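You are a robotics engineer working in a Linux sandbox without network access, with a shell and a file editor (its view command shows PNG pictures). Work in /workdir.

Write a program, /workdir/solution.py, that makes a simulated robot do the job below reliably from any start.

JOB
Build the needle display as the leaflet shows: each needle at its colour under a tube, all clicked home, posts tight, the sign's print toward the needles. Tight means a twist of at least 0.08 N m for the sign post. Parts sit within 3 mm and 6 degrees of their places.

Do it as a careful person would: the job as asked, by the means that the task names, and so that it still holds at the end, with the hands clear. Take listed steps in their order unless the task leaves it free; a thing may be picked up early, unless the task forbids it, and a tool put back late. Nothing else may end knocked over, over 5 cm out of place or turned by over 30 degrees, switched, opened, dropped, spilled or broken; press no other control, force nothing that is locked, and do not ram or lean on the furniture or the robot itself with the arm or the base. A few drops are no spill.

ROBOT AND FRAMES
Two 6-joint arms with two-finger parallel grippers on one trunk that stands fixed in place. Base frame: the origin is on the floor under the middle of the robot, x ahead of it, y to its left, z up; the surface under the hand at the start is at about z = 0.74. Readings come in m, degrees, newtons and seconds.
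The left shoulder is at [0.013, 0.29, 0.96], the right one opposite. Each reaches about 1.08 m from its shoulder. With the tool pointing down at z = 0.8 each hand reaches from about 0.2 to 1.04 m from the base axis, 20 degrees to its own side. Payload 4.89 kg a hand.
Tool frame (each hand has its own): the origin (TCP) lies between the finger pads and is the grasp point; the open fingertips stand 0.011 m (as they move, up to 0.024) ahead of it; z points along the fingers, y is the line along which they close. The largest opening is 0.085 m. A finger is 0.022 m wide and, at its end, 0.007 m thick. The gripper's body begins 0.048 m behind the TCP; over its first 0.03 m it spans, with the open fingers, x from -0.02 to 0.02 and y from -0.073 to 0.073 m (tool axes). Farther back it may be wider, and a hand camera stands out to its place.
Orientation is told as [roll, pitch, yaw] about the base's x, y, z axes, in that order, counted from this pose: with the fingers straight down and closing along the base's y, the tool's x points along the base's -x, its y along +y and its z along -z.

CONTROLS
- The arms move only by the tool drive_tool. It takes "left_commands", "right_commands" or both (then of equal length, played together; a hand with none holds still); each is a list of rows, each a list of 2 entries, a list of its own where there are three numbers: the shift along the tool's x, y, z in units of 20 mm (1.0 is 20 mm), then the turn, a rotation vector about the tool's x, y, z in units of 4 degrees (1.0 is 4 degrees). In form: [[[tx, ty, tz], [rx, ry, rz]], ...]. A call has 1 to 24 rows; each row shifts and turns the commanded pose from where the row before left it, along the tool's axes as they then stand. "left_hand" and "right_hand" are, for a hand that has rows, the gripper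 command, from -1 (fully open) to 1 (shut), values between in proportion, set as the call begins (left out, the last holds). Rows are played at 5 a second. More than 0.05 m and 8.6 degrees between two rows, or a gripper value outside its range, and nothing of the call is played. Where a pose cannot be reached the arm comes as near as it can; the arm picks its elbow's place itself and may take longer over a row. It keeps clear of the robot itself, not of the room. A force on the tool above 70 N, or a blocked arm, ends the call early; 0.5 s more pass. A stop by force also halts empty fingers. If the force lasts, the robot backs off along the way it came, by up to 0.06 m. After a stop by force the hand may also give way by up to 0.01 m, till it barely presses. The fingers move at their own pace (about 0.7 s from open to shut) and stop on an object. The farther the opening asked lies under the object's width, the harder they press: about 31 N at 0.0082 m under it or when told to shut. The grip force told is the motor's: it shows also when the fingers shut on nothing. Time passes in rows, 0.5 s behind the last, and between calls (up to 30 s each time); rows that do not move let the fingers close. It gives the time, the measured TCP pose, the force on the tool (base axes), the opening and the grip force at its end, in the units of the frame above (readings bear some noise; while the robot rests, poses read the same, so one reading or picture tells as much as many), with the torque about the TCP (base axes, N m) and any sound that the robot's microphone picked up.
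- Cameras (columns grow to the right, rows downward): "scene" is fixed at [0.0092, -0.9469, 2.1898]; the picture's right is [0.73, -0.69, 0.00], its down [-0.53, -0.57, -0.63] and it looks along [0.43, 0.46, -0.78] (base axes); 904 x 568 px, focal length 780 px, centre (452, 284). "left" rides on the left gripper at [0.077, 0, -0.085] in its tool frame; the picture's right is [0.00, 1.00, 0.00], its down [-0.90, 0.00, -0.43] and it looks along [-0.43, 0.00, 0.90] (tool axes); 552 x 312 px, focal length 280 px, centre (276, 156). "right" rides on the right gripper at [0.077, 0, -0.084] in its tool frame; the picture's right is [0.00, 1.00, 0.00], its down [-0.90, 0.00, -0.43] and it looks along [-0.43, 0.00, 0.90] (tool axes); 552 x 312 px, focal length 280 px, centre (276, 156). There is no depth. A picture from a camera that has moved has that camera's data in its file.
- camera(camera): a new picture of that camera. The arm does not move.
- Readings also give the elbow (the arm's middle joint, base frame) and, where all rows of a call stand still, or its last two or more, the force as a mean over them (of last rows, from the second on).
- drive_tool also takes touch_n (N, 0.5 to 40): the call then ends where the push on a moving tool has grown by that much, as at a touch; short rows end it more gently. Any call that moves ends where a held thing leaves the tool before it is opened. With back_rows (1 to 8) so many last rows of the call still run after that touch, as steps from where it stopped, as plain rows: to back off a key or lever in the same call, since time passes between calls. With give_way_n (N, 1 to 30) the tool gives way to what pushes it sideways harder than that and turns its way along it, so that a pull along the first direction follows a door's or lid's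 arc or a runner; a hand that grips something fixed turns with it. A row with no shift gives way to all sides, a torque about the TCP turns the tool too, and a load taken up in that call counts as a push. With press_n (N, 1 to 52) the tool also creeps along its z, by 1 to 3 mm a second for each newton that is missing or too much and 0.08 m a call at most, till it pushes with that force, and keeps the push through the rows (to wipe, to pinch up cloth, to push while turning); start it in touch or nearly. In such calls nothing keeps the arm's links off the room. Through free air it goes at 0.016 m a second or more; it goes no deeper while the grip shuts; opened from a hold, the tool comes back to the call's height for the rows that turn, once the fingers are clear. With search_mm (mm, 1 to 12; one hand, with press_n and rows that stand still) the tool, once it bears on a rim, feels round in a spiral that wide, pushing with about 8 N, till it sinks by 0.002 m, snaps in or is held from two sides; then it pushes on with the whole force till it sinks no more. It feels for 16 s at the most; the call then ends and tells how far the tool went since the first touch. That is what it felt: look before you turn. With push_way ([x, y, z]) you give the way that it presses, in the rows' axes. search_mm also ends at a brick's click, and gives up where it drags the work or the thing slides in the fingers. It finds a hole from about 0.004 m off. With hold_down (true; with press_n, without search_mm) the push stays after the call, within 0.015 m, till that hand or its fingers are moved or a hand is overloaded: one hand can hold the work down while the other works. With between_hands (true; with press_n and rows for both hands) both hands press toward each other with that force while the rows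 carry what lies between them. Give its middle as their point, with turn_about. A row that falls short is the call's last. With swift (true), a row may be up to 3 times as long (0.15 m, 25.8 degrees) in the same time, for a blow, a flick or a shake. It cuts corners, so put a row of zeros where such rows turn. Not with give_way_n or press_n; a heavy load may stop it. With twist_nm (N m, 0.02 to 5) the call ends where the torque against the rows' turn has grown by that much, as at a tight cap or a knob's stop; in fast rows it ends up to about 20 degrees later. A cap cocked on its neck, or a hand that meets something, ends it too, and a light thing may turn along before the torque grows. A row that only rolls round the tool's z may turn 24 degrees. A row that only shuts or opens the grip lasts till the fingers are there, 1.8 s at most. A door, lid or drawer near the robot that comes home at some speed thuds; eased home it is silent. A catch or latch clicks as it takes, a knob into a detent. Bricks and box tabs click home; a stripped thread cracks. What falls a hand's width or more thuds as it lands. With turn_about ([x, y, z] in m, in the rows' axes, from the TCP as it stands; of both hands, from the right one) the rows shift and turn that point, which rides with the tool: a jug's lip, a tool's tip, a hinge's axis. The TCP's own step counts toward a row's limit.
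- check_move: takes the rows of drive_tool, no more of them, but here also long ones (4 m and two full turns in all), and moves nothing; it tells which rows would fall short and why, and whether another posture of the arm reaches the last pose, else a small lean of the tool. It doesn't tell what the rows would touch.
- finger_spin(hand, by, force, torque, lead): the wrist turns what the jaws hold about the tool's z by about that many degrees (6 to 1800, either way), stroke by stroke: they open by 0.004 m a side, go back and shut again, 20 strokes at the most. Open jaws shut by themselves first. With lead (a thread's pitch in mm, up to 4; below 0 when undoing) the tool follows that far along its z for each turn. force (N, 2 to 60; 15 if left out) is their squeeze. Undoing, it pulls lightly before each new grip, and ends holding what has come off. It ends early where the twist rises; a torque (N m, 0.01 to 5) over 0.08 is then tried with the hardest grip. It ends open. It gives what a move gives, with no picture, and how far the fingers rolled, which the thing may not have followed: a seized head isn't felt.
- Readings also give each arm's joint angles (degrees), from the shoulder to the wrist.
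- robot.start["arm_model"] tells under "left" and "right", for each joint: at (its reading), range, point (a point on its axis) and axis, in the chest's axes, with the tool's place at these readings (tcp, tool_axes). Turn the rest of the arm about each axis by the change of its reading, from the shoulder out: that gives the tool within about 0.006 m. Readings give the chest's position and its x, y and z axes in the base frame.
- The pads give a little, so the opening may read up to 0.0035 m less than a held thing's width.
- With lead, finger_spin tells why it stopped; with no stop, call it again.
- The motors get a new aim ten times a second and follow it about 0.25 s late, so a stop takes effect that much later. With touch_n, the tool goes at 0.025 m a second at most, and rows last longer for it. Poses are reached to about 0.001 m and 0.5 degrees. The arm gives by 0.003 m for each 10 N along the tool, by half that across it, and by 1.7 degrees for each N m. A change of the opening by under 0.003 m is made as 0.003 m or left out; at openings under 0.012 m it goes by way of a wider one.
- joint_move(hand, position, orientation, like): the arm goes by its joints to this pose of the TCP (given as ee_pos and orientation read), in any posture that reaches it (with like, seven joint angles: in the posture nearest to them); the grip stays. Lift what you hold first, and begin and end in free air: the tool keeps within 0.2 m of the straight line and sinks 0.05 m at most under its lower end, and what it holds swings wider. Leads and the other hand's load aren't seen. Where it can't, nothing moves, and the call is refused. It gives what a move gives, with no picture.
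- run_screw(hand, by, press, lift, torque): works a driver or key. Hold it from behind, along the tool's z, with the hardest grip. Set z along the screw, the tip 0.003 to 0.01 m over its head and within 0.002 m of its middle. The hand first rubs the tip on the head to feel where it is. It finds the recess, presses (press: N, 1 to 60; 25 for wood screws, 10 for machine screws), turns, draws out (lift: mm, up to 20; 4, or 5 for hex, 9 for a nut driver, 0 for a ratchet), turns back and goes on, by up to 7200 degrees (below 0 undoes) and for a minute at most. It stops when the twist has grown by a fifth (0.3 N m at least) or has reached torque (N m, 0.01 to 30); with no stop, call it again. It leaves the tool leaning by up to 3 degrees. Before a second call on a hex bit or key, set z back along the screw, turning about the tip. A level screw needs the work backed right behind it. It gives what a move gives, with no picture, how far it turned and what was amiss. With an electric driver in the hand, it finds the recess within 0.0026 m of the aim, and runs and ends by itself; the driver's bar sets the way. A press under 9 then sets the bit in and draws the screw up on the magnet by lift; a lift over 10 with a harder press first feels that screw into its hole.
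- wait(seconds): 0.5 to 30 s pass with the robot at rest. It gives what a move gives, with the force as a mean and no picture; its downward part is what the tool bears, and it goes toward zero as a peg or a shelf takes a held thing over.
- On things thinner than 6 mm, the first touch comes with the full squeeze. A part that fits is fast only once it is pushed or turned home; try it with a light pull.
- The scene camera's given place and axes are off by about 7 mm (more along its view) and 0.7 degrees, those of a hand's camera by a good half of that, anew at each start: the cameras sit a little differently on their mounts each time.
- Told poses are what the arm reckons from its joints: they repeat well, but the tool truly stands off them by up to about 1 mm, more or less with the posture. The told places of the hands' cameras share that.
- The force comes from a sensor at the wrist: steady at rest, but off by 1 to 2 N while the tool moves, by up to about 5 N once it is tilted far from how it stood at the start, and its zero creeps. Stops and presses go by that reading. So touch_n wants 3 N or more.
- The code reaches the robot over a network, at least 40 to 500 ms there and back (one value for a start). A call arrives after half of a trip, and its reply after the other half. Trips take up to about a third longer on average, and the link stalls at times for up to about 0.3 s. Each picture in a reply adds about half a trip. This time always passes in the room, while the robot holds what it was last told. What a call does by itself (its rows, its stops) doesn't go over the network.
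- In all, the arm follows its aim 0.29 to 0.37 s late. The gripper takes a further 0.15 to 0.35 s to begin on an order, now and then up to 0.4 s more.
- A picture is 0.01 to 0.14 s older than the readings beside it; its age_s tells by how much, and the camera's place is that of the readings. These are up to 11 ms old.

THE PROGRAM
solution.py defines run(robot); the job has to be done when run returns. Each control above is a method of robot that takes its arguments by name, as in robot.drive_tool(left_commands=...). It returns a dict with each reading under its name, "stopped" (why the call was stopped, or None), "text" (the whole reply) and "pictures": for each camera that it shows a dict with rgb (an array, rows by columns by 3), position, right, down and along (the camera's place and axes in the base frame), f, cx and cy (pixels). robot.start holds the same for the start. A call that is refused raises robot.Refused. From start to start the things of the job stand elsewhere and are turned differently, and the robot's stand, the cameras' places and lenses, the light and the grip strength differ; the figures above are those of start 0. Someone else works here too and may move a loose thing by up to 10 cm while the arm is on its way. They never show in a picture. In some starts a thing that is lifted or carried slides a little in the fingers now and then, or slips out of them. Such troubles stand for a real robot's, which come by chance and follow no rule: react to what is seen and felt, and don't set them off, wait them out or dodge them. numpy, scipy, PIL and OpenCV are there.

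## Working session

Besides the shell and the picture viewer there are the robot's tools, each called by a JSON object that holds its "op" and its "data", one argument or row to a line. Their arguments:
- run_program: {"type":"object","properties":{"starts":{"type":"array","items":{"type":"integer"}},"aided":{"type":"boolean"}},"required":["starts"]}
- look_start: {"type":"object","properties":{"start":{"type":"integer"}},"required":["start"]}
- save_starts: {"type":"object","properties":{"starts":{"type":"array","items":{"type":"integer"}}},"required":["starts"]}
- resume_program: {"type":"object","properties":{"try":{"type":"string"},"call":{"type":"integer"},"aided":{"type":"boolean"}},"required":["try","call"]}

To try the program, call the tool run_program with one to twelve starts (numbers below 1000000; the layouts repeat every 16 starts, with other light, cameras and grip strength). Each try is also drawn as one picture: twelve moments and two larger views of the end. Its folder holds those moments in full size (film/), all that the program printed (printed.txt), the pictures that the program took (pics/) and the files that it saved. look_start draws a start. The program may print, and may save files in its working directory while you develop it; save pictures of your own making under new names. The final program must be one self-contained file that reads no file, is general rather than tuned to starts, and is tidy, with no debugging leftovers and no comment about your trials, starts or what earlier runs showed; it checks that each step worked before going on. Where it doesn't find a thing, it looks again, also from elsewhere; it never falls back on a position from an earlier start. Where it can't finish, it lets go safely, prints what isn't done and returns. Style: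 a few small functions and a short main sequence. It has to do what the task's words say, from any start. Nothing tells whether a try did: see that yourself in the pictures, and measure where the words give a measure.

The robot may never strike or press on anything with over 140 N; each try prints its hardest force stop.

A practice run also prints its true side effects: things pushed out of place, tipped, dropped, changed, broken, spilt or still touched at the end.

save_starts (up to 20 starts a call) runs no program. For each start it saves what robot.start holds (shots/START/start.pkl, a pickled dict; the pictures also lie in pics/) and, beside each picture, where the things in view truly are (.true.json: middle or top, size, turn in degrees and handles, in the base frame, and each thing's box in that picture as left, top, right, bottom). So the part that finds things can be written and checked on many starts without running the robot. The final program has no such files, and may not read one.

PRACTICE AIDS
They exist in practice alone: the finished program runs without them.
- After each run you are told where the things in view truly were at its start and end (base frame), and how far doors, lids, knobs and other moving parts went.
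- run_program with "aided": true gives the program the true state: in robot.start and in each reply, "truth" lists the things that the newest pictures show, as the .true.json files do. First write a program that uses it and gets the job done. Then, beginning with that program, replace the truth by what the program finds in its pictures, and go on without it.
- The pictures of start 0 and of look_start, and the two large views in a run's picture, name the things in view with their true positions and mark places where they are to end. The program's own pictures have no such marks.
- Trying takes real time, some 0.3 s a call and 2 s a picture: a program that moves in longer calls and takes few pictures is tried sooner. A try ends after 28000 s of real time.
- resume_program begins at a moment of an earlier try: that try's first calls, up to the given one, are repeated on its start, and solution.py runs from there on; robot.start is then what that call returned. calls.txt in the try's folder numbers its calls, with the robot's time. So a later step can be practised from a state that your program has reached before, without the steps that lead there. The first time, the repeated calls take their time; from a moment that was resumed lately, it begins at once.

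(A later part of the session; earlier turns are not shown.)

```bash
cd /workdir && cat src/c_shapes.py src/d_view.py src/e_base.py
```

```text
# ---------------------------------------------------------------- shapes

def rim(bottom, top, *half):
    """Points along a prism's edges, each with its stretch of edge and the normals of its two faces."""
    if len(half) == 1:
        angles = np.linspace(0, 2 * np.pi, 16, endpoint=False)
        ring = 1.01 * half[0] * np.stack([np.cos(angles), np.sin(angles), 0 * angles], 1)
    else:
        ring = np.array([[1, -1, 0], [1, 1, 0], [-1, 1, 0], [-1, -1, 0]]) * [*half, 0]
    faces, rows = unit(np.cross(np.roll(ring, -1, 0) - ring, UP)), []
    spacing = max(0.005, max(half) / 20)
    for corner, following, face, before in zip(ring, np.roll(ring, -1, 0), faces, np.roll(faces, 1, 0)):
        for a, b, other in ((corner + bottom * UP, corner + top * UP, before),
                            (corner + bottom * UP, following + bottom * UP, -UP),
                            (corner + top * UP, following + top * UP, UP)):
            count = int(np.ceil(np.linalg.norm(b - a) / spacing))
            rows += [[a + (b - a) * (i + 0.5) / count, (b - a) / count, face, other] for i in range(count)]
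    return np.array(rows).transpose(1, 0, 2)


class Shape:
    """Prisms stacked along z, each (paint, bottom, top, radius) or (paint, bottom, top, half x, half y).

    The first is the one that is easiest to see; its middle is the shape's anchor.
    """

    def __init__(self, *pieces):
        self.pieces = pieces
        self.paint, bottom, top, *half = pieces[0]
        self.anchor, self.half_length, self.radius = (bottom + top) / 2, (top - bottom) / 2, min(half)
        self.length = max(top for _, _, top, *_ in pieces)
        rims = [(paint, rim(*size)) for paint, *size in pieces]
        self.rims = [(paint, edges[:, self.distance(1.001 * edges[0]) > -1e-5]) for paint, edges in rims]
        self.points = np.concatenate([edges[0] for _, edges in self.rims])

    def distance(self, points):
        """How far points, given in the shape's frame, are from it; negative inside."""
        nearest = np.inf
        for _, bottom, top, *half in self.pieces:
            flat = np.hypot(points[..., :1], points[..., 1:2]) if len(half) == 1 else np.abs(points[..., :2])
            gaps = np.concatenate([flat - half, np.abs(points[..., 2:] - (bottom + top) / 2) - (top - bottom) / 2], -1)
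            nearest = np.minimum(nearest, np.linalg.norm(np.maximum(gaps, 0), axis=-1) + np.minimum(gaps.max(-1), 0))
        return nearest


COLOURS = ['white', 'pink', 'yellow', 'green', 'blue', 'purple', 'orange']
SHAPES = {colour: Shape((colour, 0, 0.023, 0.006), ('shaft', 0.026, 0.054, 0.0014)) for colour in COLOURS}
SHAPES['tube'] = Shape(('red', 0.0655, 0.075, 0.0122), ('glass', 0, 0.0655, 0.011))
SHAPES['post'] = Shape(('steel', 0.01, 0.104, 0.008), (None, 0, 0.01, 0.003), ('dark', 0.104, 0.12, 0.003))
SHAPES['sign'] = Shape(('red', 0, 0.034, 0.01, 0.172))
SHAPES['rack'] = Shape(('board', 0, 0.012, 0.09, 0.05))
SHAPES['post board'] = Shape(('board', 0, 0.012, 0.055, 0.025))
SHAPES['studs'] = Shape((None, 0, 0.019, 0.078, 0.038))
SHAPES['peg'] = Shape((None, 0, 0.006, 0.002))
SHAPES['leaflet'] = Shape((None, 0, 0.3, 0.02, 0.215))


class Thing:
    """Something on the table; a needle's kind is its colour."""

    def __init__(self, kind, pose, shape=None, score=0.0):
        self.kind, self.pose, self.shape, self.score = kind, pose, shape or SHAPES[kind], score

    @property
    def anchor(self):
        return apply(self.pose, self.shape.anchor * UP)

    @property
    def standing(self):
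        return self.pose[2, 2] > 0.95

    @property
    def spins(self):
        """The turns about its own z that make no difference to its seat."""
        return [0] if self.kind == 'sign' else range(0, 360, 15)

    def distance(self, points):
        return self.shape.distance((points - self.pose[:3, 3]) @ self.pose[:3, :3])


def tip_reach(opening):
    """How far the fingertips stand ahead of the TCP."""
    return np.sqrt(0.057 ** 2 - (opening / 2 - 0.005) ** 2) - 0.034


def finger_points(opening):
    """Points on the surface of the finger on the tool's +y side."""
    profile = np.array([[0, -0.038], [0, 0], [0.007, 0], [0.0135, -0.006], [0.0135, -0.028], [0.03, -0.047]])
    profile = profile + [opening / 2, tip_reach(opening)]
    return np.array([[x, *(a + (b - a) * t)] for a, b in zip(profile, profile[1:])
                     for t in np.linspace(0, 1, int(np.linalg.norm(b - a) / 0.006) + 2)[1:]
                     for x in np.linspace(-0.011, 0.011, 4)])


def hand_spheres(opening):
    """Spheres (x, y, z, radius) in the tool's frame that together cover the gripper and its camera."""
    knuckle = [opening / 2 + 0.021, tip_reach(opening) - 0.055]
    side = [[*point, 0] for point in finger_points(opening)]
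    side += [[x, y, z, 0.012] for y, z in np.linspace(knuckle, [0.058, -0.075], 5) for x in (-0.007, 0.007)]
    side += [[0, 0.025, -0.072, 0.024]]
    middle = [[0, 0, -0.072, 0.024], [0.081, 0, -0.1, 0.024], [0.05, 0, -0.11, 0.02],
              [-0.043, 0, -0.095, 0.024], [-0.043, 0, -0.115, 0.024]]
    middle += [[0, 0, z, 0.044] for z in np.arange(-0.11, -0.26, -0.03)]
    return np.concatenate([side, np.array(side) * [1, -1, 1, 1], middle])


# ---------------------------------------------------------------- pictures

# A tint is (red - green, blue - green, lightness) in logarithms, counted from the table's grey.
PAINTS = {'pink': (0.52, 0.25), 'yellow': (0.17, -1.3), 'green': (-0.86, -0.53), 'blue': (-0.69, 0.61),
          'purple': (0.49, 0.82), 'orange': (0.67, -0.82), 'red': (1.1, 0.08), 'board': (-0.24, 0.36),
          'glass': (-0.09, 0.035), 'steel': (-0.02, 0.07, -0.3), 'white': (0.03, 0, 0.38), 'dark': (0, 0, -1.5)}


def likeness(tints, paint):
    """About 1 for this paint, 0 for the table, and less for what differs even more."""
    tint = np.float32(PAINTS[paint])
    return 1 - np.log2(1 + np.linalg.norm(tints[..., :len(tint)] - tint, axis=-1) / np.linalg.norm(tint))


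def thin_lines(tints):
    """About 1 on thin lines, dark or bright, as polished steel shows; 0 elsewhere."""
    light = np.uint8(np.nan_to_num(60 * tints[..., 2] + 190).clip(0, 255))
    return np.minimum(cv2.absdiff(light, cv2.medianBlur(light, 15)) / 30, 1) + 0 * tints[..., 2]


class View:
    """A picture with its camera's geometry, corrected by what the arm has learnt about its camera."""

    def __init__(self, picture, arm):
        self.rgb = picture['rgb'].astype(np.float32)
        if arm.grey is None:
            pixels = self.rgb.reshape(-1, 3)
            arm.grey = np.median(pixels[np.argsort(pixels.sum(1))[len(pixels) * 6 // 10:-len(pixels) // 8]], 0)
        self.rgb /= arm.grey
        red, green, blue = np.log(cv2.GaussianBlur(self.rgb, (0, 0), 0.7) + 0.04).transpose(2, 0, 1)
        self.tint = np.stack([red - green, blue - green, (red + green + blue) / 3], -1)
        table = (np.abs(self.tint) < [0.06, 0.06, 0.4]).all(-1)
        self.tint -= np.median(self.tint[table], 0) if table.mean() > 0.1 else 0
        self.focal, self.middle = picture['f'], np.array([picture['cx'], picture['cy']])
        self.told = shift(picture['position'])
        self.told[:3, :3] = Rotation.from_matrix(
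            np.stack([picture['right'], picture['down'], picture['along']], 1)).as_matrix()
        self.correct(arm.camera_error)
        finger = np.concatenate([finger_points(arm.opening), [[0.02, 0.07, -0.055], [0.02, 0.01, -0.055]]])
        for side in (1, -1):
            self.hide(apply(arm.pose, finger * [1, side, 1]), 10)

    def hide(self, points, border):
        """Blanks the part of the picture that these points span."""
        outline, hidden = cv2.convexHull(np.int32(self.pixels(points))), np.zeros(self.rgb.shape[:2], np.uint8)
        cv2.polylines(cv2.fillPoly(hidden, [outline], 1), [outline], True, 1, border)
        self.tint[hidden > 0], self.maps = np.nan, {}

    def correct(self, error):
        self.pose = self.told @ shift(error[:3]) @ spin(error[3:])
        self.eye = self.pose[:3, 3]

    def pixels(self, points):
        local = (np.asarray(points) - self.eye) @ self.pose[:3, :3]
        return local[..., :2] / np.maximum(local[..., 2:], 1e-3) * self.focal + self.middle

    def at_height(self, pixels, z):
        rays = (np.asarray(pixels, float) - self.middle) / self.focal @ self.pose[:3, :2].T + self.pose[:3, 2]
        return self.eye + rays * (z - self.eye[2]) / np.minimum(rays[..., 2:], -1e-3)

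    def sample(self, image, points):
        """The image's values where these points show; nan outside it."""
        pixels = self.pixels(points)
        return ndimage.map_coordinates(image, [pixels[..., 1], pixels[..., 0]], order=1, cval=np.nan)

    def shows(self, points):
        return np.isfinite(self.sample(self.tint[..., 0], np.atleast_2d(points)))

    def likeness(self, paint):
        if paint not in self.maps:
            self.maps[paint] = thin_lines(self.tint) if paint == 'shaft' else likeness(self.tint, paint)
        return self.maps[paint]


def contrast(view, paint, edges, poses, inside, outside):
    """For each pose, the summed contrast across a prism's outline, and the length of outline in view."""
    points, stretch, face, other = edges
    eyes = np.einsum('nji,nj->ni', poses[:, :3, :3], view.eye - poses[:, :3, 3])
    facing = [(points * normal).sum(1) - eyes @ normal.T for normal in (face, other)]
    pose, edge = np.nonzero(facing[0] * facing[1] < 0)
    rays = points[edge] - eyes[pose]
    outward, pixel = np.cross(stretch[edge], rays), np.linalg.norm(rays, axis=1, keepdims=True) / view.focal
    length = np.linalg.norm(outward, axis=1) / pixel[:, 0] ** 2 / view.focal
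    outward = unit(outward * np.sign((outward * (face + other)[edge]).sum(1, keepdims=True)))
    steps = np.array([-np.maximum(inside, 1.4 * pixel), np.maximum(outside, 1.4 * pixel)]) * outward
    inner, outer = view.sample(view.likeness(paint),
                               (poses[pose, :3, :3] @ (rays + steps)[..., None])[..., 0] + view.eye)
    value = np.tanh(2 * (inner - outer))
    seen = np.isfinite(value)
    return [np.bincount(pose[seen], w[seen], len(poses)) for w in (value * length, length)]


def scores(shape, poses, views, slack=0.0):
    """How well the shape shows in the views within slack of each of these poses: 0 not at all, 1 perfectly."""
    poses, parts = np.asarray(poses), []
    for (paint, edges), (_, _, _, *half) in zip(shape.rims, shape.pieces):
        if paint:
            total, length = sum((contrast(view, paint, edges, poses, min(slack, *half), slack) for view in views),
                                np.zeros((2, len(poses))))
            parts.append(total / (length + 20))
    sunk = TABLE - 0.0015 - (poses[:, 2, :3] @ shape.points.T).min(1) - poses[:, 2, 3]
    return np.mean(parts, 0) - 30 * sunk.clip(0)


def refine(thing, views, spread, rounds=14):
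    """Fits a thing's pose to the views, searching about spread (x, y, z, three turns) far; gives its score."""
    random, scatter = np.random.default_rng(0), np.eye(6)
    for level in range(rounds):
        steps = random.multivariate_normal(np.zeros(6), scatter, 16)
        steps = np.concatenate([steps, -steps])
        fits = scores(thing.shape, nudged(thing, steps * spread), views, 1.5 * spread[0] * 0.8 ** level)
        best = steps[np.argsort(fits)[-7:]]
        thing.pose = nudged(thing, best.mean(0, keepdims=True) * spread)[0]
        scatter = 0.55 * scatter + 0.35 * best.T @ best / len(best)
    thing.score = scores(thing.shape, [thing.pose], views)[0]
    return thing.score


def nudged(thing, steps):
    """The thing's poses after small shifts, and turns about its anchor."""
    poses, turns = np.tile(thing.pose, (len(steps), 1, 1)), Rotation.from_rotvec(steps[:, 3:], True).as_matrix()
    poses[:, :3, :3] = turns @ thing.pose[:3, :3]
    poses[:, :3, 3] = thing.anchor + steps[:, :3] + turns @ (thing.pose[:3, 3] - thing.anchor)
    return poses


def gap_to(things, points):
    return np.min([np.full(points.shape[:-1], np.inf)] + [thing.distance(points) for thing in things], 0)


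def spots(views, paint, radius, decoys):
    """The places where several views show a patch of this paint that is not on a decoy, the clearest first."""
    patches, found = [], []
    for view in views:
        size = 0.6 * radius * view.focal / (view.eye[2] - TABLE)
        image = np.nan_to_num(view.likeness(paint)).clip(-0.5, 1)
        patch = cv2.GaussianBlur(image, (0, 0), size) - cv2.GaussianBlur(image, (0, 0), 2.5 * size)
        patches.append(patch + 0 * view.tint[..., 0])
    for view, patch in zip(views, patches):
        peaks = np.argwhere((patch > 0.06) & (patch == ndimage.maximum_filter(np.nan_to_num(patch), 7)))
        peaks = peaks[np.argsort(-patch[tuple(peaks.T)])]
        rays = view.at_height(peaks[:, None, ::-1], TABLE + np.arange(0.004, 0.25, 0.002)[:, None])
        rays = rays[gap_to(decoys, rays).min(1) > 0.002][:40, :48]
        values = np.array([other.sample(image, rays) for other, image in zip(views, patches)])
        strengths = (np.nansum(values, 0) - np.nan_to_num(values).max(0)) / np.isfinite(values).sum(0).clip(2)
        found += [(strength.max(), ray[strength.argmax()]) for strength, ray in zip(strengths, rays)]
    places = np.zeros((0, 3))
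    for strength, point in sorted(found, key=lambda spot: -spot[0]):
        if strength > 0.03 and np.all(np.linalg.norm(places - point, axis=1) > 1.3 * radius):
            places = np.vstack([places, point])
    return places


# ---------------------------------------------------------------- the base

# The base's frame lies on its top, in the middle of the row of labels; x points to the collars.
BASE_TOP = TABLE + 0.025
LABELS = {colour: np.array([0.0, 0.042 * (3 - i), 0.0]) for i, colour in enumerate(COLOURS)}
LABEL_HALF = np.array([0.017, 0.007])
LABEL_STRIP = np.array(list(itertools.product((-0.008, 0.008), np.linspace(-0.144, 0.144, 9), [0])))
COLLAR_X, HOLE_X, HOLE_Y = 0.023, 0.0645, 0.158
SHAPES['base'] = Shape((None, -0.025, 0, 0.046, 0.175))
SHAPES['collar'] = Shape((None, 0, 0.007, 0.0098), (None, 0.007, 0.016, 0.0021))
COLLARS = {colour: shift(LABELS[colour] + [COLLAR_X, 0, 0]) for colour in COLOURS}

# The kind and the pose on the base of each part, in the order in which they go on.
SEATS = {**{colour + ' needle': (colour, COLLARS[colour] @ shift(0, 0, 0.007)) for colour in COLOURS[::-1]},
         **{colour + ' tube': ('tube', COLLARS[colour]) for colour in COLOURS},
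         'left post': ('post', shift(HOLE_X, HOLE_Y, -0.006)), 'right post': ('post', shift(HOLE_X, -HOLE_Y, -0.006)),
         'sign': ('sign', shift(HOLE_X, 0, 0.094))}


def label_middle(view, middle, angle, colour):
    """The pixel of a label's middle, from the places of its four edges."""
    axes = turn('z', angle)[:3, :2].T
    channel, steps = view.rgb[..., colour.argmax()], np.linspace(0.003, -0.003, 25)
    for k in (0, 1):
        edges = []
        for sign in (1, -1):
            points = (middle + sign * (LABEL_HALF[k] + steps)[:, None, None] * axes[k]
                      + np.linspace(-0.75, 0.75, 21)[:, None] * LABEL_HALF[1 - k] * axes[1 - k])
            profile = view.sample(channel, points).mean(1)
            profile -= (colour.max() + profile[:4].mean()) / 2
            i = np.argmax(profile > 0)
            if i == 0:
                return None
            edges.append(np.interp(0, profile[i - 1:i + 1], steps[i - 1:i + 1]))
        middle = middle + axes[k] * (edges[0] - edges[1]) / 2
    return view.pixels(middle)


def label_candidates(view):
    """The colours and middle pixels of all patches that have a label's size."""
    vivid, found = 2 * view.rgb.max(2) - view.rgb.min(2), []
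    for level in (1.15, 0.95, 0.75, 1.35, 0.6):
        for outline in cv2.findContours(np.uint8(vivid > level), cv2.RETR_LIST, cv2.CHAIN_APPROX_NONE)[0]:
            if len(outline) < 30:
                continue
            flat = np.float32(view.at_height(outline[:, 0], BASE_TOP)[:, :2] * 1000)
            (x, y), (long, short), angle = cv2.minAreaRect(flat)
            if long < short:
                long, short, angle = short, long, angle + 90
            if 30 < long < 38 and 11 < short < 17 and cv2.contourArea(flat) > 0.78 * long * short:
                inside = cv2.fillPoly(np.zeros(vivid.shape, np.uint8), [outline], 1) > 0
                tint = np.median(view.tint[inside], 0)[:2]
                if np.isnan(tint).any():
                    continue
                colour = max(COLOURS, key=lambda name: 0.15 if name == 'white' else tint @ unit(PAINTS[name]))
                pixel = label_middle(view, np.array([x / 1000, y / 1000, BASE_TOP]), angle,
                                     np.median(view.rgb[inside], 0))
                if pixel is not None and all(np.linalg.norm(pixel - other) > 5 for _, other in found):
                    found.append((colour, pixel))
    return found


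def rough_base(view, labels):
    """The base's frame from two or more labels of one view."""
    names = sorted(labels, key=COLOURS.index)
    places = view.at_height([labels[name] for name in names], BASE_TOP)
    x, y, _ = places[0] - places[-1]
    heading = turn('z', np.degrees(np.arctan2(-x, y)))
    return shift(np.mean(places - apply(heading, [LABELS[name] for name in names]), 0)) @ heading


def labels_in_place(view, candidates, base, within):
    return {colour: pixel for colour, pixel in candidates
            if np.linalg.norm(view.at_height(pixel, BASE_TOP) - apply(base, LABELS[colour])) < within}


def find_labels(view):
    """The pixels of the base's labels by colour: the largest set of candidates that fits the row."""
    candidates, best = label_candidates(view), {}
    for pair in map(dict, itertools.combinations(candidates, 2)):
        if len(pair) == 2:
            best = max(best, labels_in_place(view, candidates, rough_base(view, pair), 0.008), key=len)
    return best if len(best) > 2 else {}


def calibrate(views):
    """The camera's mounting error and the base's frame that explain the labels in all views."""
    sightings = [(view, labels) for view, labels in ((v, find_labels(v)) for v in views) if labels]
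    if len(sightings) < 3:
        raise Trouble('the labels on the base are not in view')
    rough = rough_base(*max(sightings, key=lambda s: len(s[1])))

    def misfit(x):
        base, errors = rough @ shift(x[6:9]) @ spin(x[9] * UP), [x[:3] / 0.04, x[3:6] / 0.08, x[8:9] / 0.004]
        for view, labels in sightings:
            view.correct(x[:6])
            errors += [view.pixels(apply(base, LABELS[name])) - pixel for name, pixel in labels.items()]
        return np.concatenate(errors)

    fit = least_squares(misfit, np.zeros(10), x_scale=0.01, loss='soft_l1', f_scale=0.4)
    if np.abs(fit.fun).mean() > 0.4:
        raise Trouble('the views of the base do not agree')
    return fit.x[:6], rough @ shift(fit.x[6:9]) @ spin(fit.x[9] * UP)
```

```bash
cd /workdir && cat src/f_find.py src/g_bench.py
```

```text
# ---------------------------------------------------------------- finding the things

CELL = 0.0025
GRID = np.stack([*np.mgrid[0.45:1.2:CELL, -0.8:0.8:CELL], np.full((300, 640), TABLE + 0.012)], -1)
AIMS = np.array([turn('yz', [90, yaw]) for yaw in range(0, 360, 5)])
LEAST_SCORE = {'board': 0.25, 'tube': 0.36, 'post': 0.24, 'sign': 0.42, **dict.fromkeys(COLOURS, 0.2)}


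def best_views(views, point, count=4):
    near = sorted((view for view in views if view.shows(point)), key=lambda view: np.linalg.norm(view.eye - point))
    return near[:count]


def foot_heights(kind):
    """The heights at which a needle, tube or post can stand; the last is that on its board."""
    return TABLE + np.array([0.005] if kind == 'post' else [0, 0.012])


def rest(rod):
    """Sets a rod that stands, or lies level, exactly onto the nearest surface; tells if it did."""
    foot, axis = rod.pose[:3, 3], rod.pose[:3, 2]
    if rod.standing:
        heights, axis = foot_heights(rod.kind), UP
    elif abs(axis[2]) < 0.08:
        heights, axis = TABLE + np.array([0, 0.012, 0.025]) + rod.shape.radius, axis * [1, 1, 0]
    else:
        return False
    misses = np.abs(heights - (foot[2] if rod.standing else rod.anchor[2]) + 0.001)
    if misses.min() < 0.006:
        rod.pose = along([*foot[:2], heights[misses.argmin()]], axis)
    return misses.min() < 0.006


def slide(thing, views, axis, reach, slack):
    """Moves a thing along one of its axes to where it fits the views best."""
    poses = [thing.pose @ shift(step * np.eye(3)[axis]) for step in np.arange(-reach, reach + 1e-6, slack)]
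    fits = scores(thing.shape, poses, views, slack)
    thing.pose, thing.score = poses[fits.argmax()], fits.max()


def fit_rod(rod, views):
    refine(rod, views, [0.002] * 3 + [0 if rod.standing else 5] * 3)
    if rest(rod):
        refine(rod, views, [0.001, 0.001, 0, 0, 0, 0 if rod.standing else 1], 8)
    rod.pose = along(rod.pose[:3, 3], rod.pose[:3, 2])
    return rod


def guesses_at(kind, spot, views):
    """The likeliest ways for a needle, tube or post to stand or lie with its anchor near a spot."""
    shape, views = SHAPES[kind], best_views(views, spot, 3)
    guesses = [along([*spot[:2], height], UP) for height in foot_heights(kind)
               if abs(height + shape.anchor - spot[2]) < shape.half_length + 0.006]
    if spot[2] < TABLE + 0.055:
        aims = shift(spot) @ AIMS @ shift(-shape.anchor * UP)
        fits = scores(shape, aims, views, 0.004)
        peaks = np.flatnonzero(fits == ndimage.maximum_filter(fits, 9, mode='wrap'))
        guesses += list(aims[peaks[np.argsort(-fits[peaks])[:2]]])
    rods = [Thing(kind, pose) for pose in guesses]
    for rod in rods:
        slide(rod, views, 2, 0 if rod.standing else shape.half_length, 0.003)
    return rods


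def guesses_on(kind, board, views):
    """The likeliest places for a needle, tube or post to stand on a board."""
    shape, views, rods = SHAPES[kind], best_views(views, board.anchor), []
    feet = GRID[board.distance(GRID - 0.006 * UP) < -0.005] * [1, 1, 0] + foot_heights(kind)[-1] * UP
    alike = sum(np.nan_to_num(view.sample(view.likeness(shape.paint), feet + shape.anchor * UP)) for view in views)
    poses = np.array([shift(foot) for foot in feet[np.argsort(-alike)[:200]]])
    for fit, pose in sorted(zip(scores(shape, poses, views, 0.003), poses), key=lambda guess: -guess[0]):
        if all(np.linalg.norm(rod.pose - pose) > 0.02 for rod in rods):
            rods.append(Thing(kind, pose, score=fit))
    return rods


def right_colour(rod, views):
    tints = [[view.sample(view.tint[..., k], rod.anchor[None])[0] for k in range(2)]
             for view in best_views(views, rod.anchor)]
    tint = np.median(tints or [[0, 0]], 0)
    return rod.kind == min(COLOURS + ['red', 'board'], key=lambda name: np.linalg.norm(tint - PAINTS[name][:2]))


def aimed_anew(rod, views):
    """A level rod with its anchor in the same place, that points where the views suggest."""
    aims = shift(rod.anchor) @ AIMS @ shift(-rod.shape.anchor * UP)
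    return fit_rod(Thing(rod.kind, aims[scores(rod.shape, aims, views, 0.002).argmax()]), views)


def plausible(rod, others):
    """Whether a rod rests on something, and runs into nothing."""
    points = apply(rod.pose, rod.shape.points)
    spine = apply(rod.pose, np.linspace(0.01, rod.shape.length - 0.005, 12)[:, None] * UP)
    bearing = gap_to([thing for thing in others if thing.kind != 'leaflet'], points)
    return (min(bearing.min(), points[:, 2].min() - TABLE) < 0.005
            and gap_to([thing for thing in others if thing.kind != 'studs'], spine).min() > 0.25 * rod.shape.radius)


def find_rods(views, kind, count, others):
    """Up to so many things of a kind that the views show, and that don't run into the others."""
    shape, found = SHAPES[kind], []
    places = spots(views, shape.paint, shape.radius, [thing for thing in others if thing.kind in ('leaflet', 'sign')])
    places = places[gap_to([thing for thing in others if thing.kind != 'studs'], places) > 0.003]
    guesses = [rod for spot in places[:2 * count + 8] for rod in guesses_at(kind, spot, views)]
    guesses += [rod for board in others if board.kind == 'board' for rod in guesses_on(kind, board, views)]
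    guesses = sorted(guesses, key=lambda rod: -rod.score)[:3 * count + 4]
    rods = [fit_rod(rod, best_views(views, rod.anchor)) for rod in guesses if rod.score > LEAST_SCORE[kind] / 3]
    if kind in COLOURS:
        rods = [rod for rod in rods if right_colour(rod, views)]
        rods += [aimed_anew(rod, best_views(views, rod.anchor)) for rod in rods if not rod.standing]
    for rod in sorted(rods, key=lambda rod: -rod.score * (1.5 if rod.standing and kind != 'tube' else 1)):
        if rod.score > LEAST_SCORE[kind] and plausible(rod, others + found):
            found.append(rod)
    return found[:count]


def find_on_seats(views, kind, seats):
    """Parts of a kind that stand loose on these seats."""
    rods = [Thing(kind, seat) for seat in seats]
    for rod in rods:
        slide(rod, best_views(views, rod.anchor), 2, 0.008, 0.002)
    rods = [fit_rod(rod, best_views(views, rod.anchor)) for rod in rods if rod.score > LEAST_SCORE[kind] / 2]
    return [rod for rod in rods if rod.score > LEAST_SCORE[kind] and rod.standing]


def from_above(views):
    """The mean tint that the views show at each place of the table; nan where fewer than two show it."""
    total, count = np.zeros(GRID.shape), np.zeros(GRID.shape)
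    for view in views:
        near = np.linalg.norm(GRID - view.eye, axis=-1) < 0.55
        tint = np.stack([view.sample(view.tint[..., k], GRID[near]) for k in range(3)], -1)
        total[near] += np.nan_to_num(tint)
        count[near] += np.isfinite(tint)
    return total / np.where(count < 2, np.nan, count)


def patches(plan, paint, least_area):
    """The places that make up each large patch of a paint in the view from above."""
    labels, count = ndimage.label(ndimage.binary_opening(likeness(plan, paint) > 0.4))
    found = [GRID[labels == k + 1] for k in range(count)]
    return [np.float32(places[:, :2]) for places in found if len(places) * CELL ** 2 > least_area]


def find_boards(plan, views):
    """The racks, with their studs, and the small board that holds the posts."""
    boards = []
    for places in patches(plan, 'board', 0.003):
        middle, size, angle = cv2.minAreaRect(places)
        pose = shift(*middle, TABLE) @ turn('z', angle + 90 * (size[0] < size[1]))
        board = Thing('board', pose, SHAPES['rack' if min(size) > 0.075 else 'post board'])
        nearest = best_views(views, board.anchor)
        slide(board, nearest, 0, 0.04, 0.004)
        if refine(board, nearest, [0.002, 0.002, 0, 0, 0, 1]) > LEAST_SCORE['board']:
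            boards += [board, Thing('studs', board.pose)] if board.shape is SHAPES['rack'] else [board]
    return boards


def fit_sign(sign, views):
    for scale in (1, 0.5, 0.2):
        refine(sign, views, scale * np.array([0.003, 0.003, 0, 0, 0, 0.8]))
        slide(sign, views, 1, scale * 0.05, scale * 0.002)
    front, back = np.nan_to_num([print_share(sign, side, views) for side in (-1, 1)], nan=0.45)
    if back > front:
        sign.pose = sign.pose @ turn('z', 180)
    return sign


def find_sign(plan, views):
    """The sign, upright or on its side, as a list of one or none."""
    found = []
    for places in patches(plan, 'red', 0.003):
        dx, dy, x, y = cv2.fitLine(places, cv2.DIST_L1, 0, 1e-5, 1e-4)[:, 0]
        middle = shift(x, y, TABLE) @ turn('z', np.degrees(np.arctan2(-dx, dy)))
        for stance in (np.eye(4), shift(-0.017, 0, 0.01) @ turn('y', 90)):
            found.append(fit_sign(Thing('sign', middle @ stance), best_views(views, middle[:3, 3], 6)))
    return [sign for sign in sorted(found, key=lambda sign: -sign.score)[:1] if sign.score > LEAST_SCORE['sign']]


def print_share(sign, side, views):
    """The share of a face of the sign that is not red; nan if no view faces it."""
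    points = apply(sign.pose, [[0.01 * side, y, z] for y in np.arange(-0.12, 0.12, 0.002) for z in (0.014, 0.017, 0.02)])
    facing = [view for view in views if side * unit(view.eye - sign.anchor) @ sign.pose[:3, 0] > 0.25]
    values = np.concatenate([[np.nan]] + [view.sample(view.likeness('red'), points) for view in facing])
    return np.mean(values[np.isfinite(values)] < 0.35) if np.isfinite(values).sum() > 150 else np.nan


def find_leaflet(plan):
    """The leaflet, from its lower edge: the longest straight step from grey to white."""
    paper, best = (plan[..., 2] + 3 * plan[..., 0]).clip(-0.1), (0,)
    paper = np.float32(np.where(plan[..., 2] > -0.3, paper, np.nan))
    for yaw in range(-40, 41):
        matrix = cv2.getRotationMatrix2D((320, 220), -yaw, 1)
        turned = cv2.warpAffine(paper, matrix, paper.shape[::-1], borderValue=np.nan)
        step = np.nan_to_num(np.roll(turned, -3, 0) - np.roll(turned, 3, 0)).clip(-0.2, 0.2)
        edge = cv2.blur(step, (int(0.42 / CELL), 1), borderType=cv2.BORDER_CONSTANT)
        row, column = np.unravel_index(edge.argmax(), edge.shape)
        best = max(best, (edge.max(), yaw, *cv2.invertAffineTransform(matrix) @ [column, row, 1]))
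    _, yaw, column, row = best
    foot = shift(*GRID[0, 0, :2] + CELL * np.array([row, column]), TABLE) @ turn('z', yaw)
    return Thing('leaflet', foot @ turn('y', 18) @ shift(0.02, 0, 0))


# ---------------------------------------------------------------- moving among the things

PARK = shift(0.42, -0.62, 1.05) @ DOWN      # of the right arm
DETOURS = sorted(itertools.product((0, 3, 6, 10, 15, 22), (0, 15, 35)), key=lambda way: 3 * way[0] + way[1])


class Bench:
    """The two arms and what is known about the things on the table."""

    def __init__(self, robot):
        self.arms = [Arm(robot, 'left'), Arm(robot, 'right')]
        self.base = None
        self.bare = None            # the places where the table is seen to be bare
        self.fixtures, self.pegs, self.loose = [], [], []
        self.tried = []             # the tool poses of the grasps so far
        self.fitted, self.tight = {}, set()     # the seats that are filled, and the posts that are screwed in

    def things(self, but=None):
        parts = [('base', shift(0.036, 0, 0)), *(('collar', seat) for seat in COLLARS.values()), *self.fitted.values()]
        built = [] if self.base is None else [Thing(kind, self.base @ seat) for kind, seat in parts]
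        among_studs = not but or but.kind == 'tube' and not but.standing
        return [thing for thing in built + self.fixtures + self.pegs + self.loose
                if thing is not but and (among_studs or thing.kind != 'studs')]

    def lacking(self, names=SEATS):
        return [name for name in names if name not in self.fitted]

    def doubt(self, tool):
        """What speaks against a grasp that was tried before."""
        return 0.003 * sum(near(tool, tried, 0.006, 15) for tried in self.tried if np.allclose(tool, tried, 0, 0.3))

    def other(self, arm):
        return self.arms[arm is self.arms[0]]

    def arms_for(self, point):
        """Both arms, the nearer one first."""
        return self.arms if point[1] > 0 else self.arms[::-1]


def room(arm, postures, opening, things, held=None):
    """The least gap between the things and an arm, with what it holds, over these postures."""
    if any(angles is None for angles in postures):
        return -np.inf
    hand, spheres = hand_spheres(opening), []
    if held:
        hand = np.vstack([hand, np.pad(apply(held.pose, held.shape.points), [(0, 0), (0, 1)])])
    for tool, links in map(arm.skeleton, postures):
        links = np.vstack([np.linspace(*links[:2], 6), links[2:]])
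        spheres += [np.c_[apply(tool, hand[:, :3]), hand[:, 3]], np.c_[links, np.full(len(links), 0.062)]]
    spheres = np.concatenate(spheres)
    return (np.minimum(spheres[:, 2] - TABLE, gap_to(things, spheres[:, :3])) - spheres[:, 3]).min()


def route(arm, goal, opening, things):
    """Tool poses that lead to a goal by the joints, with the arm raised and folded as far as the things ask."""
    start, end = arm.angles, arm.joints(goal, 5)
    need = room(arm, [start, end], opening, things, arm.held)
    for lift, fold in DETOURS if end is not None else []:
        detour = np.array([0, -lift - fold / 2, fold, fold / 2 - lift, 0, 0])
        count = int(((np.abs(end - start) + 3 * np.abs(detour)) / [2.5, 2.5, 4, 6, 6, 6]).max()) + 2
        t = np.linspace(0, np.pi, count + 1)[1:, None]
        way = (start + (end - start) * (1 - np.cos(t)) / 2 + detour * np.sin(t)).clip(JOINT_LOW - 5, JOINT_HIGH + 5)
        if room(arm, way, opening, things, arm.held) > min(0.02, need - 0.2 * abs(need)):
            poses = [arm.skeleton(angles)[0] for angles in way]
            return [pose for a, b in zip([arm.pose] + poses, poses) for pose in line(a, b, 0.042, 7.5)]
    return None


def go(bench, arm, goal, opening=None):
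    """Takes an arm through free air to a pose; tells if there was a way."""
    way = route(arm, goal, max(arm.opening, opening or 0), bench.things())
    if way and arm.drive(way, opening):
        raise Trouble('the arm was stopped on its way')
    return bool(way)


def park(bench, arm):
    place = arm.mirror @ PARK @ arm.mirror
    if not near(arm.pose, place, 0.03, 10) and not go(bench, arm, place):
        raise Trouble('the %s arm finds no way back' % arm.side)


def travel(bench, arm, goal, opening=None):
    park(bench, bench.other(arm))
    if not go(bench, arm, goal, opening):
        raise Trouble('the %s arm finds no free way' % arm.side)


def gaze(point, distance, heading, lean):
    """The tool pose from which the hand's camera sees a point clear of the fingers."""
    ray = apply(turn('y', -18), distance * UP)
    return shift(point) @ turn('yz', [-lean, heading]) @ DOWN @ shift(-ray - [0.077, 0, -0.085])


def look_at(bench, arm, point, distance, heading=0, lean=5):
    """A view of a point from about this distance, heading and lean, or from as near to them as the arm gets."""
    park(bench, bench.other(arm))
    changes = itertools.product((0, 0.04, 0.08, 0.14), (0, 20, -20, 45, -45, 90, -90), (0, 10, 20, 30, -15))
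    for farther, aside, flatter in sorted(changes, key=lambda c: 400 * c[0] + abs(c[1]) + abs(c[2])):
        pose = gaze(point, distance + farther, heading + aside, lean + flatter)
        if room(arm, [arm.joints(pose)], arm.opening, bench.things(), arm.held) > 0.025 and go(bench, arm, pose):
            return arm.look()
    raise Trouble('there is no way to look at a place')


# ---------------------------------------------------------------- looking round

def sweep(bench, arm, heading):
    """Views of an arm's half of the table."""
    arm.grip(FULL_OPENING)
    side = 1 if arm.side == 'left' else -1
    rows = [(0.64, 5, 1), (0.78, 5, -1), (0.92, 20, 1)]
    return [look_at(bench, arm, [x, side * y, TABLE], 0.31, heading, lean)
            for x, lean, order in rows for y in (0.48, 0.26, 0.04)[::order]]


def best_base(views):
    view, labels = max(((view, find_labels(view)) for view in views), key=lambda sighting: len(sighting[1]))
    if len(labels) < 3:
        raise Trouble('the labels on the base are not in view')
    return rough_base(view, labels)


def learn_camera(bench, arm, views):
    """Finds out how the hand's camera sits, from these views and more of the base's labels."""
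    point = apply(best_base(views), [0, 0.06 if arm.side == 'left' else -0.06, 0])
    views += [look_at(bench, arm, point, 0.22, heading, lean) for heading, lean in ((-90, 0), (0, 25), (90, 0))]
    arm.camera_error = calibrate(views)[0]
    for view in views:
        view.correct(arm.camera_error)


def find_parts(bench, views, plan, kind):
    """The loose parts of a kind, on the table or standing on their seats."""
    seats = [bench.base @ SEATS[name][1] for name in bench.lacking() if SEATS[name][0] == kind]
    if not seats:
        return []
    if kind == 'sign':
        return find_sign(plan, views)
    found = find_on_seats(views, kind, seats)
    found += find_rods(views, kind, len(seats), bench.things() + found)
    return sorted(found, key=lambda part: -part.score)[:len(seats)]


def survey(bench, heading):
    """Looks over the whole table and finds all things on it anew."""
    views = []
    for arm in bench.arms[::-1]:
        seen = sweep(bench, arm, heading)
        if not arm.camera_error.any():
            learn_camera(bench, arm, seen)
        views += seen
    plan = from_above(views)
    bench.base = best_base(views)
    for view in views:
        view.hide(apply(bench.base, LABEL_STRIP), 3)
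    bench.bare = (np.abs(plan) < [0.08, 0.08, 0.35]).all(-1)
    bench.fixtures, bench.loose = (bench.fixtures[:1] or [find_leaflet(plan)]) + find_boards(plan, views), []
    for kind in ['sign', 'tube', 'post'] + COLOURS[::-1]:
        bench.loose += find_parts(bench, views, plan, kind)
```

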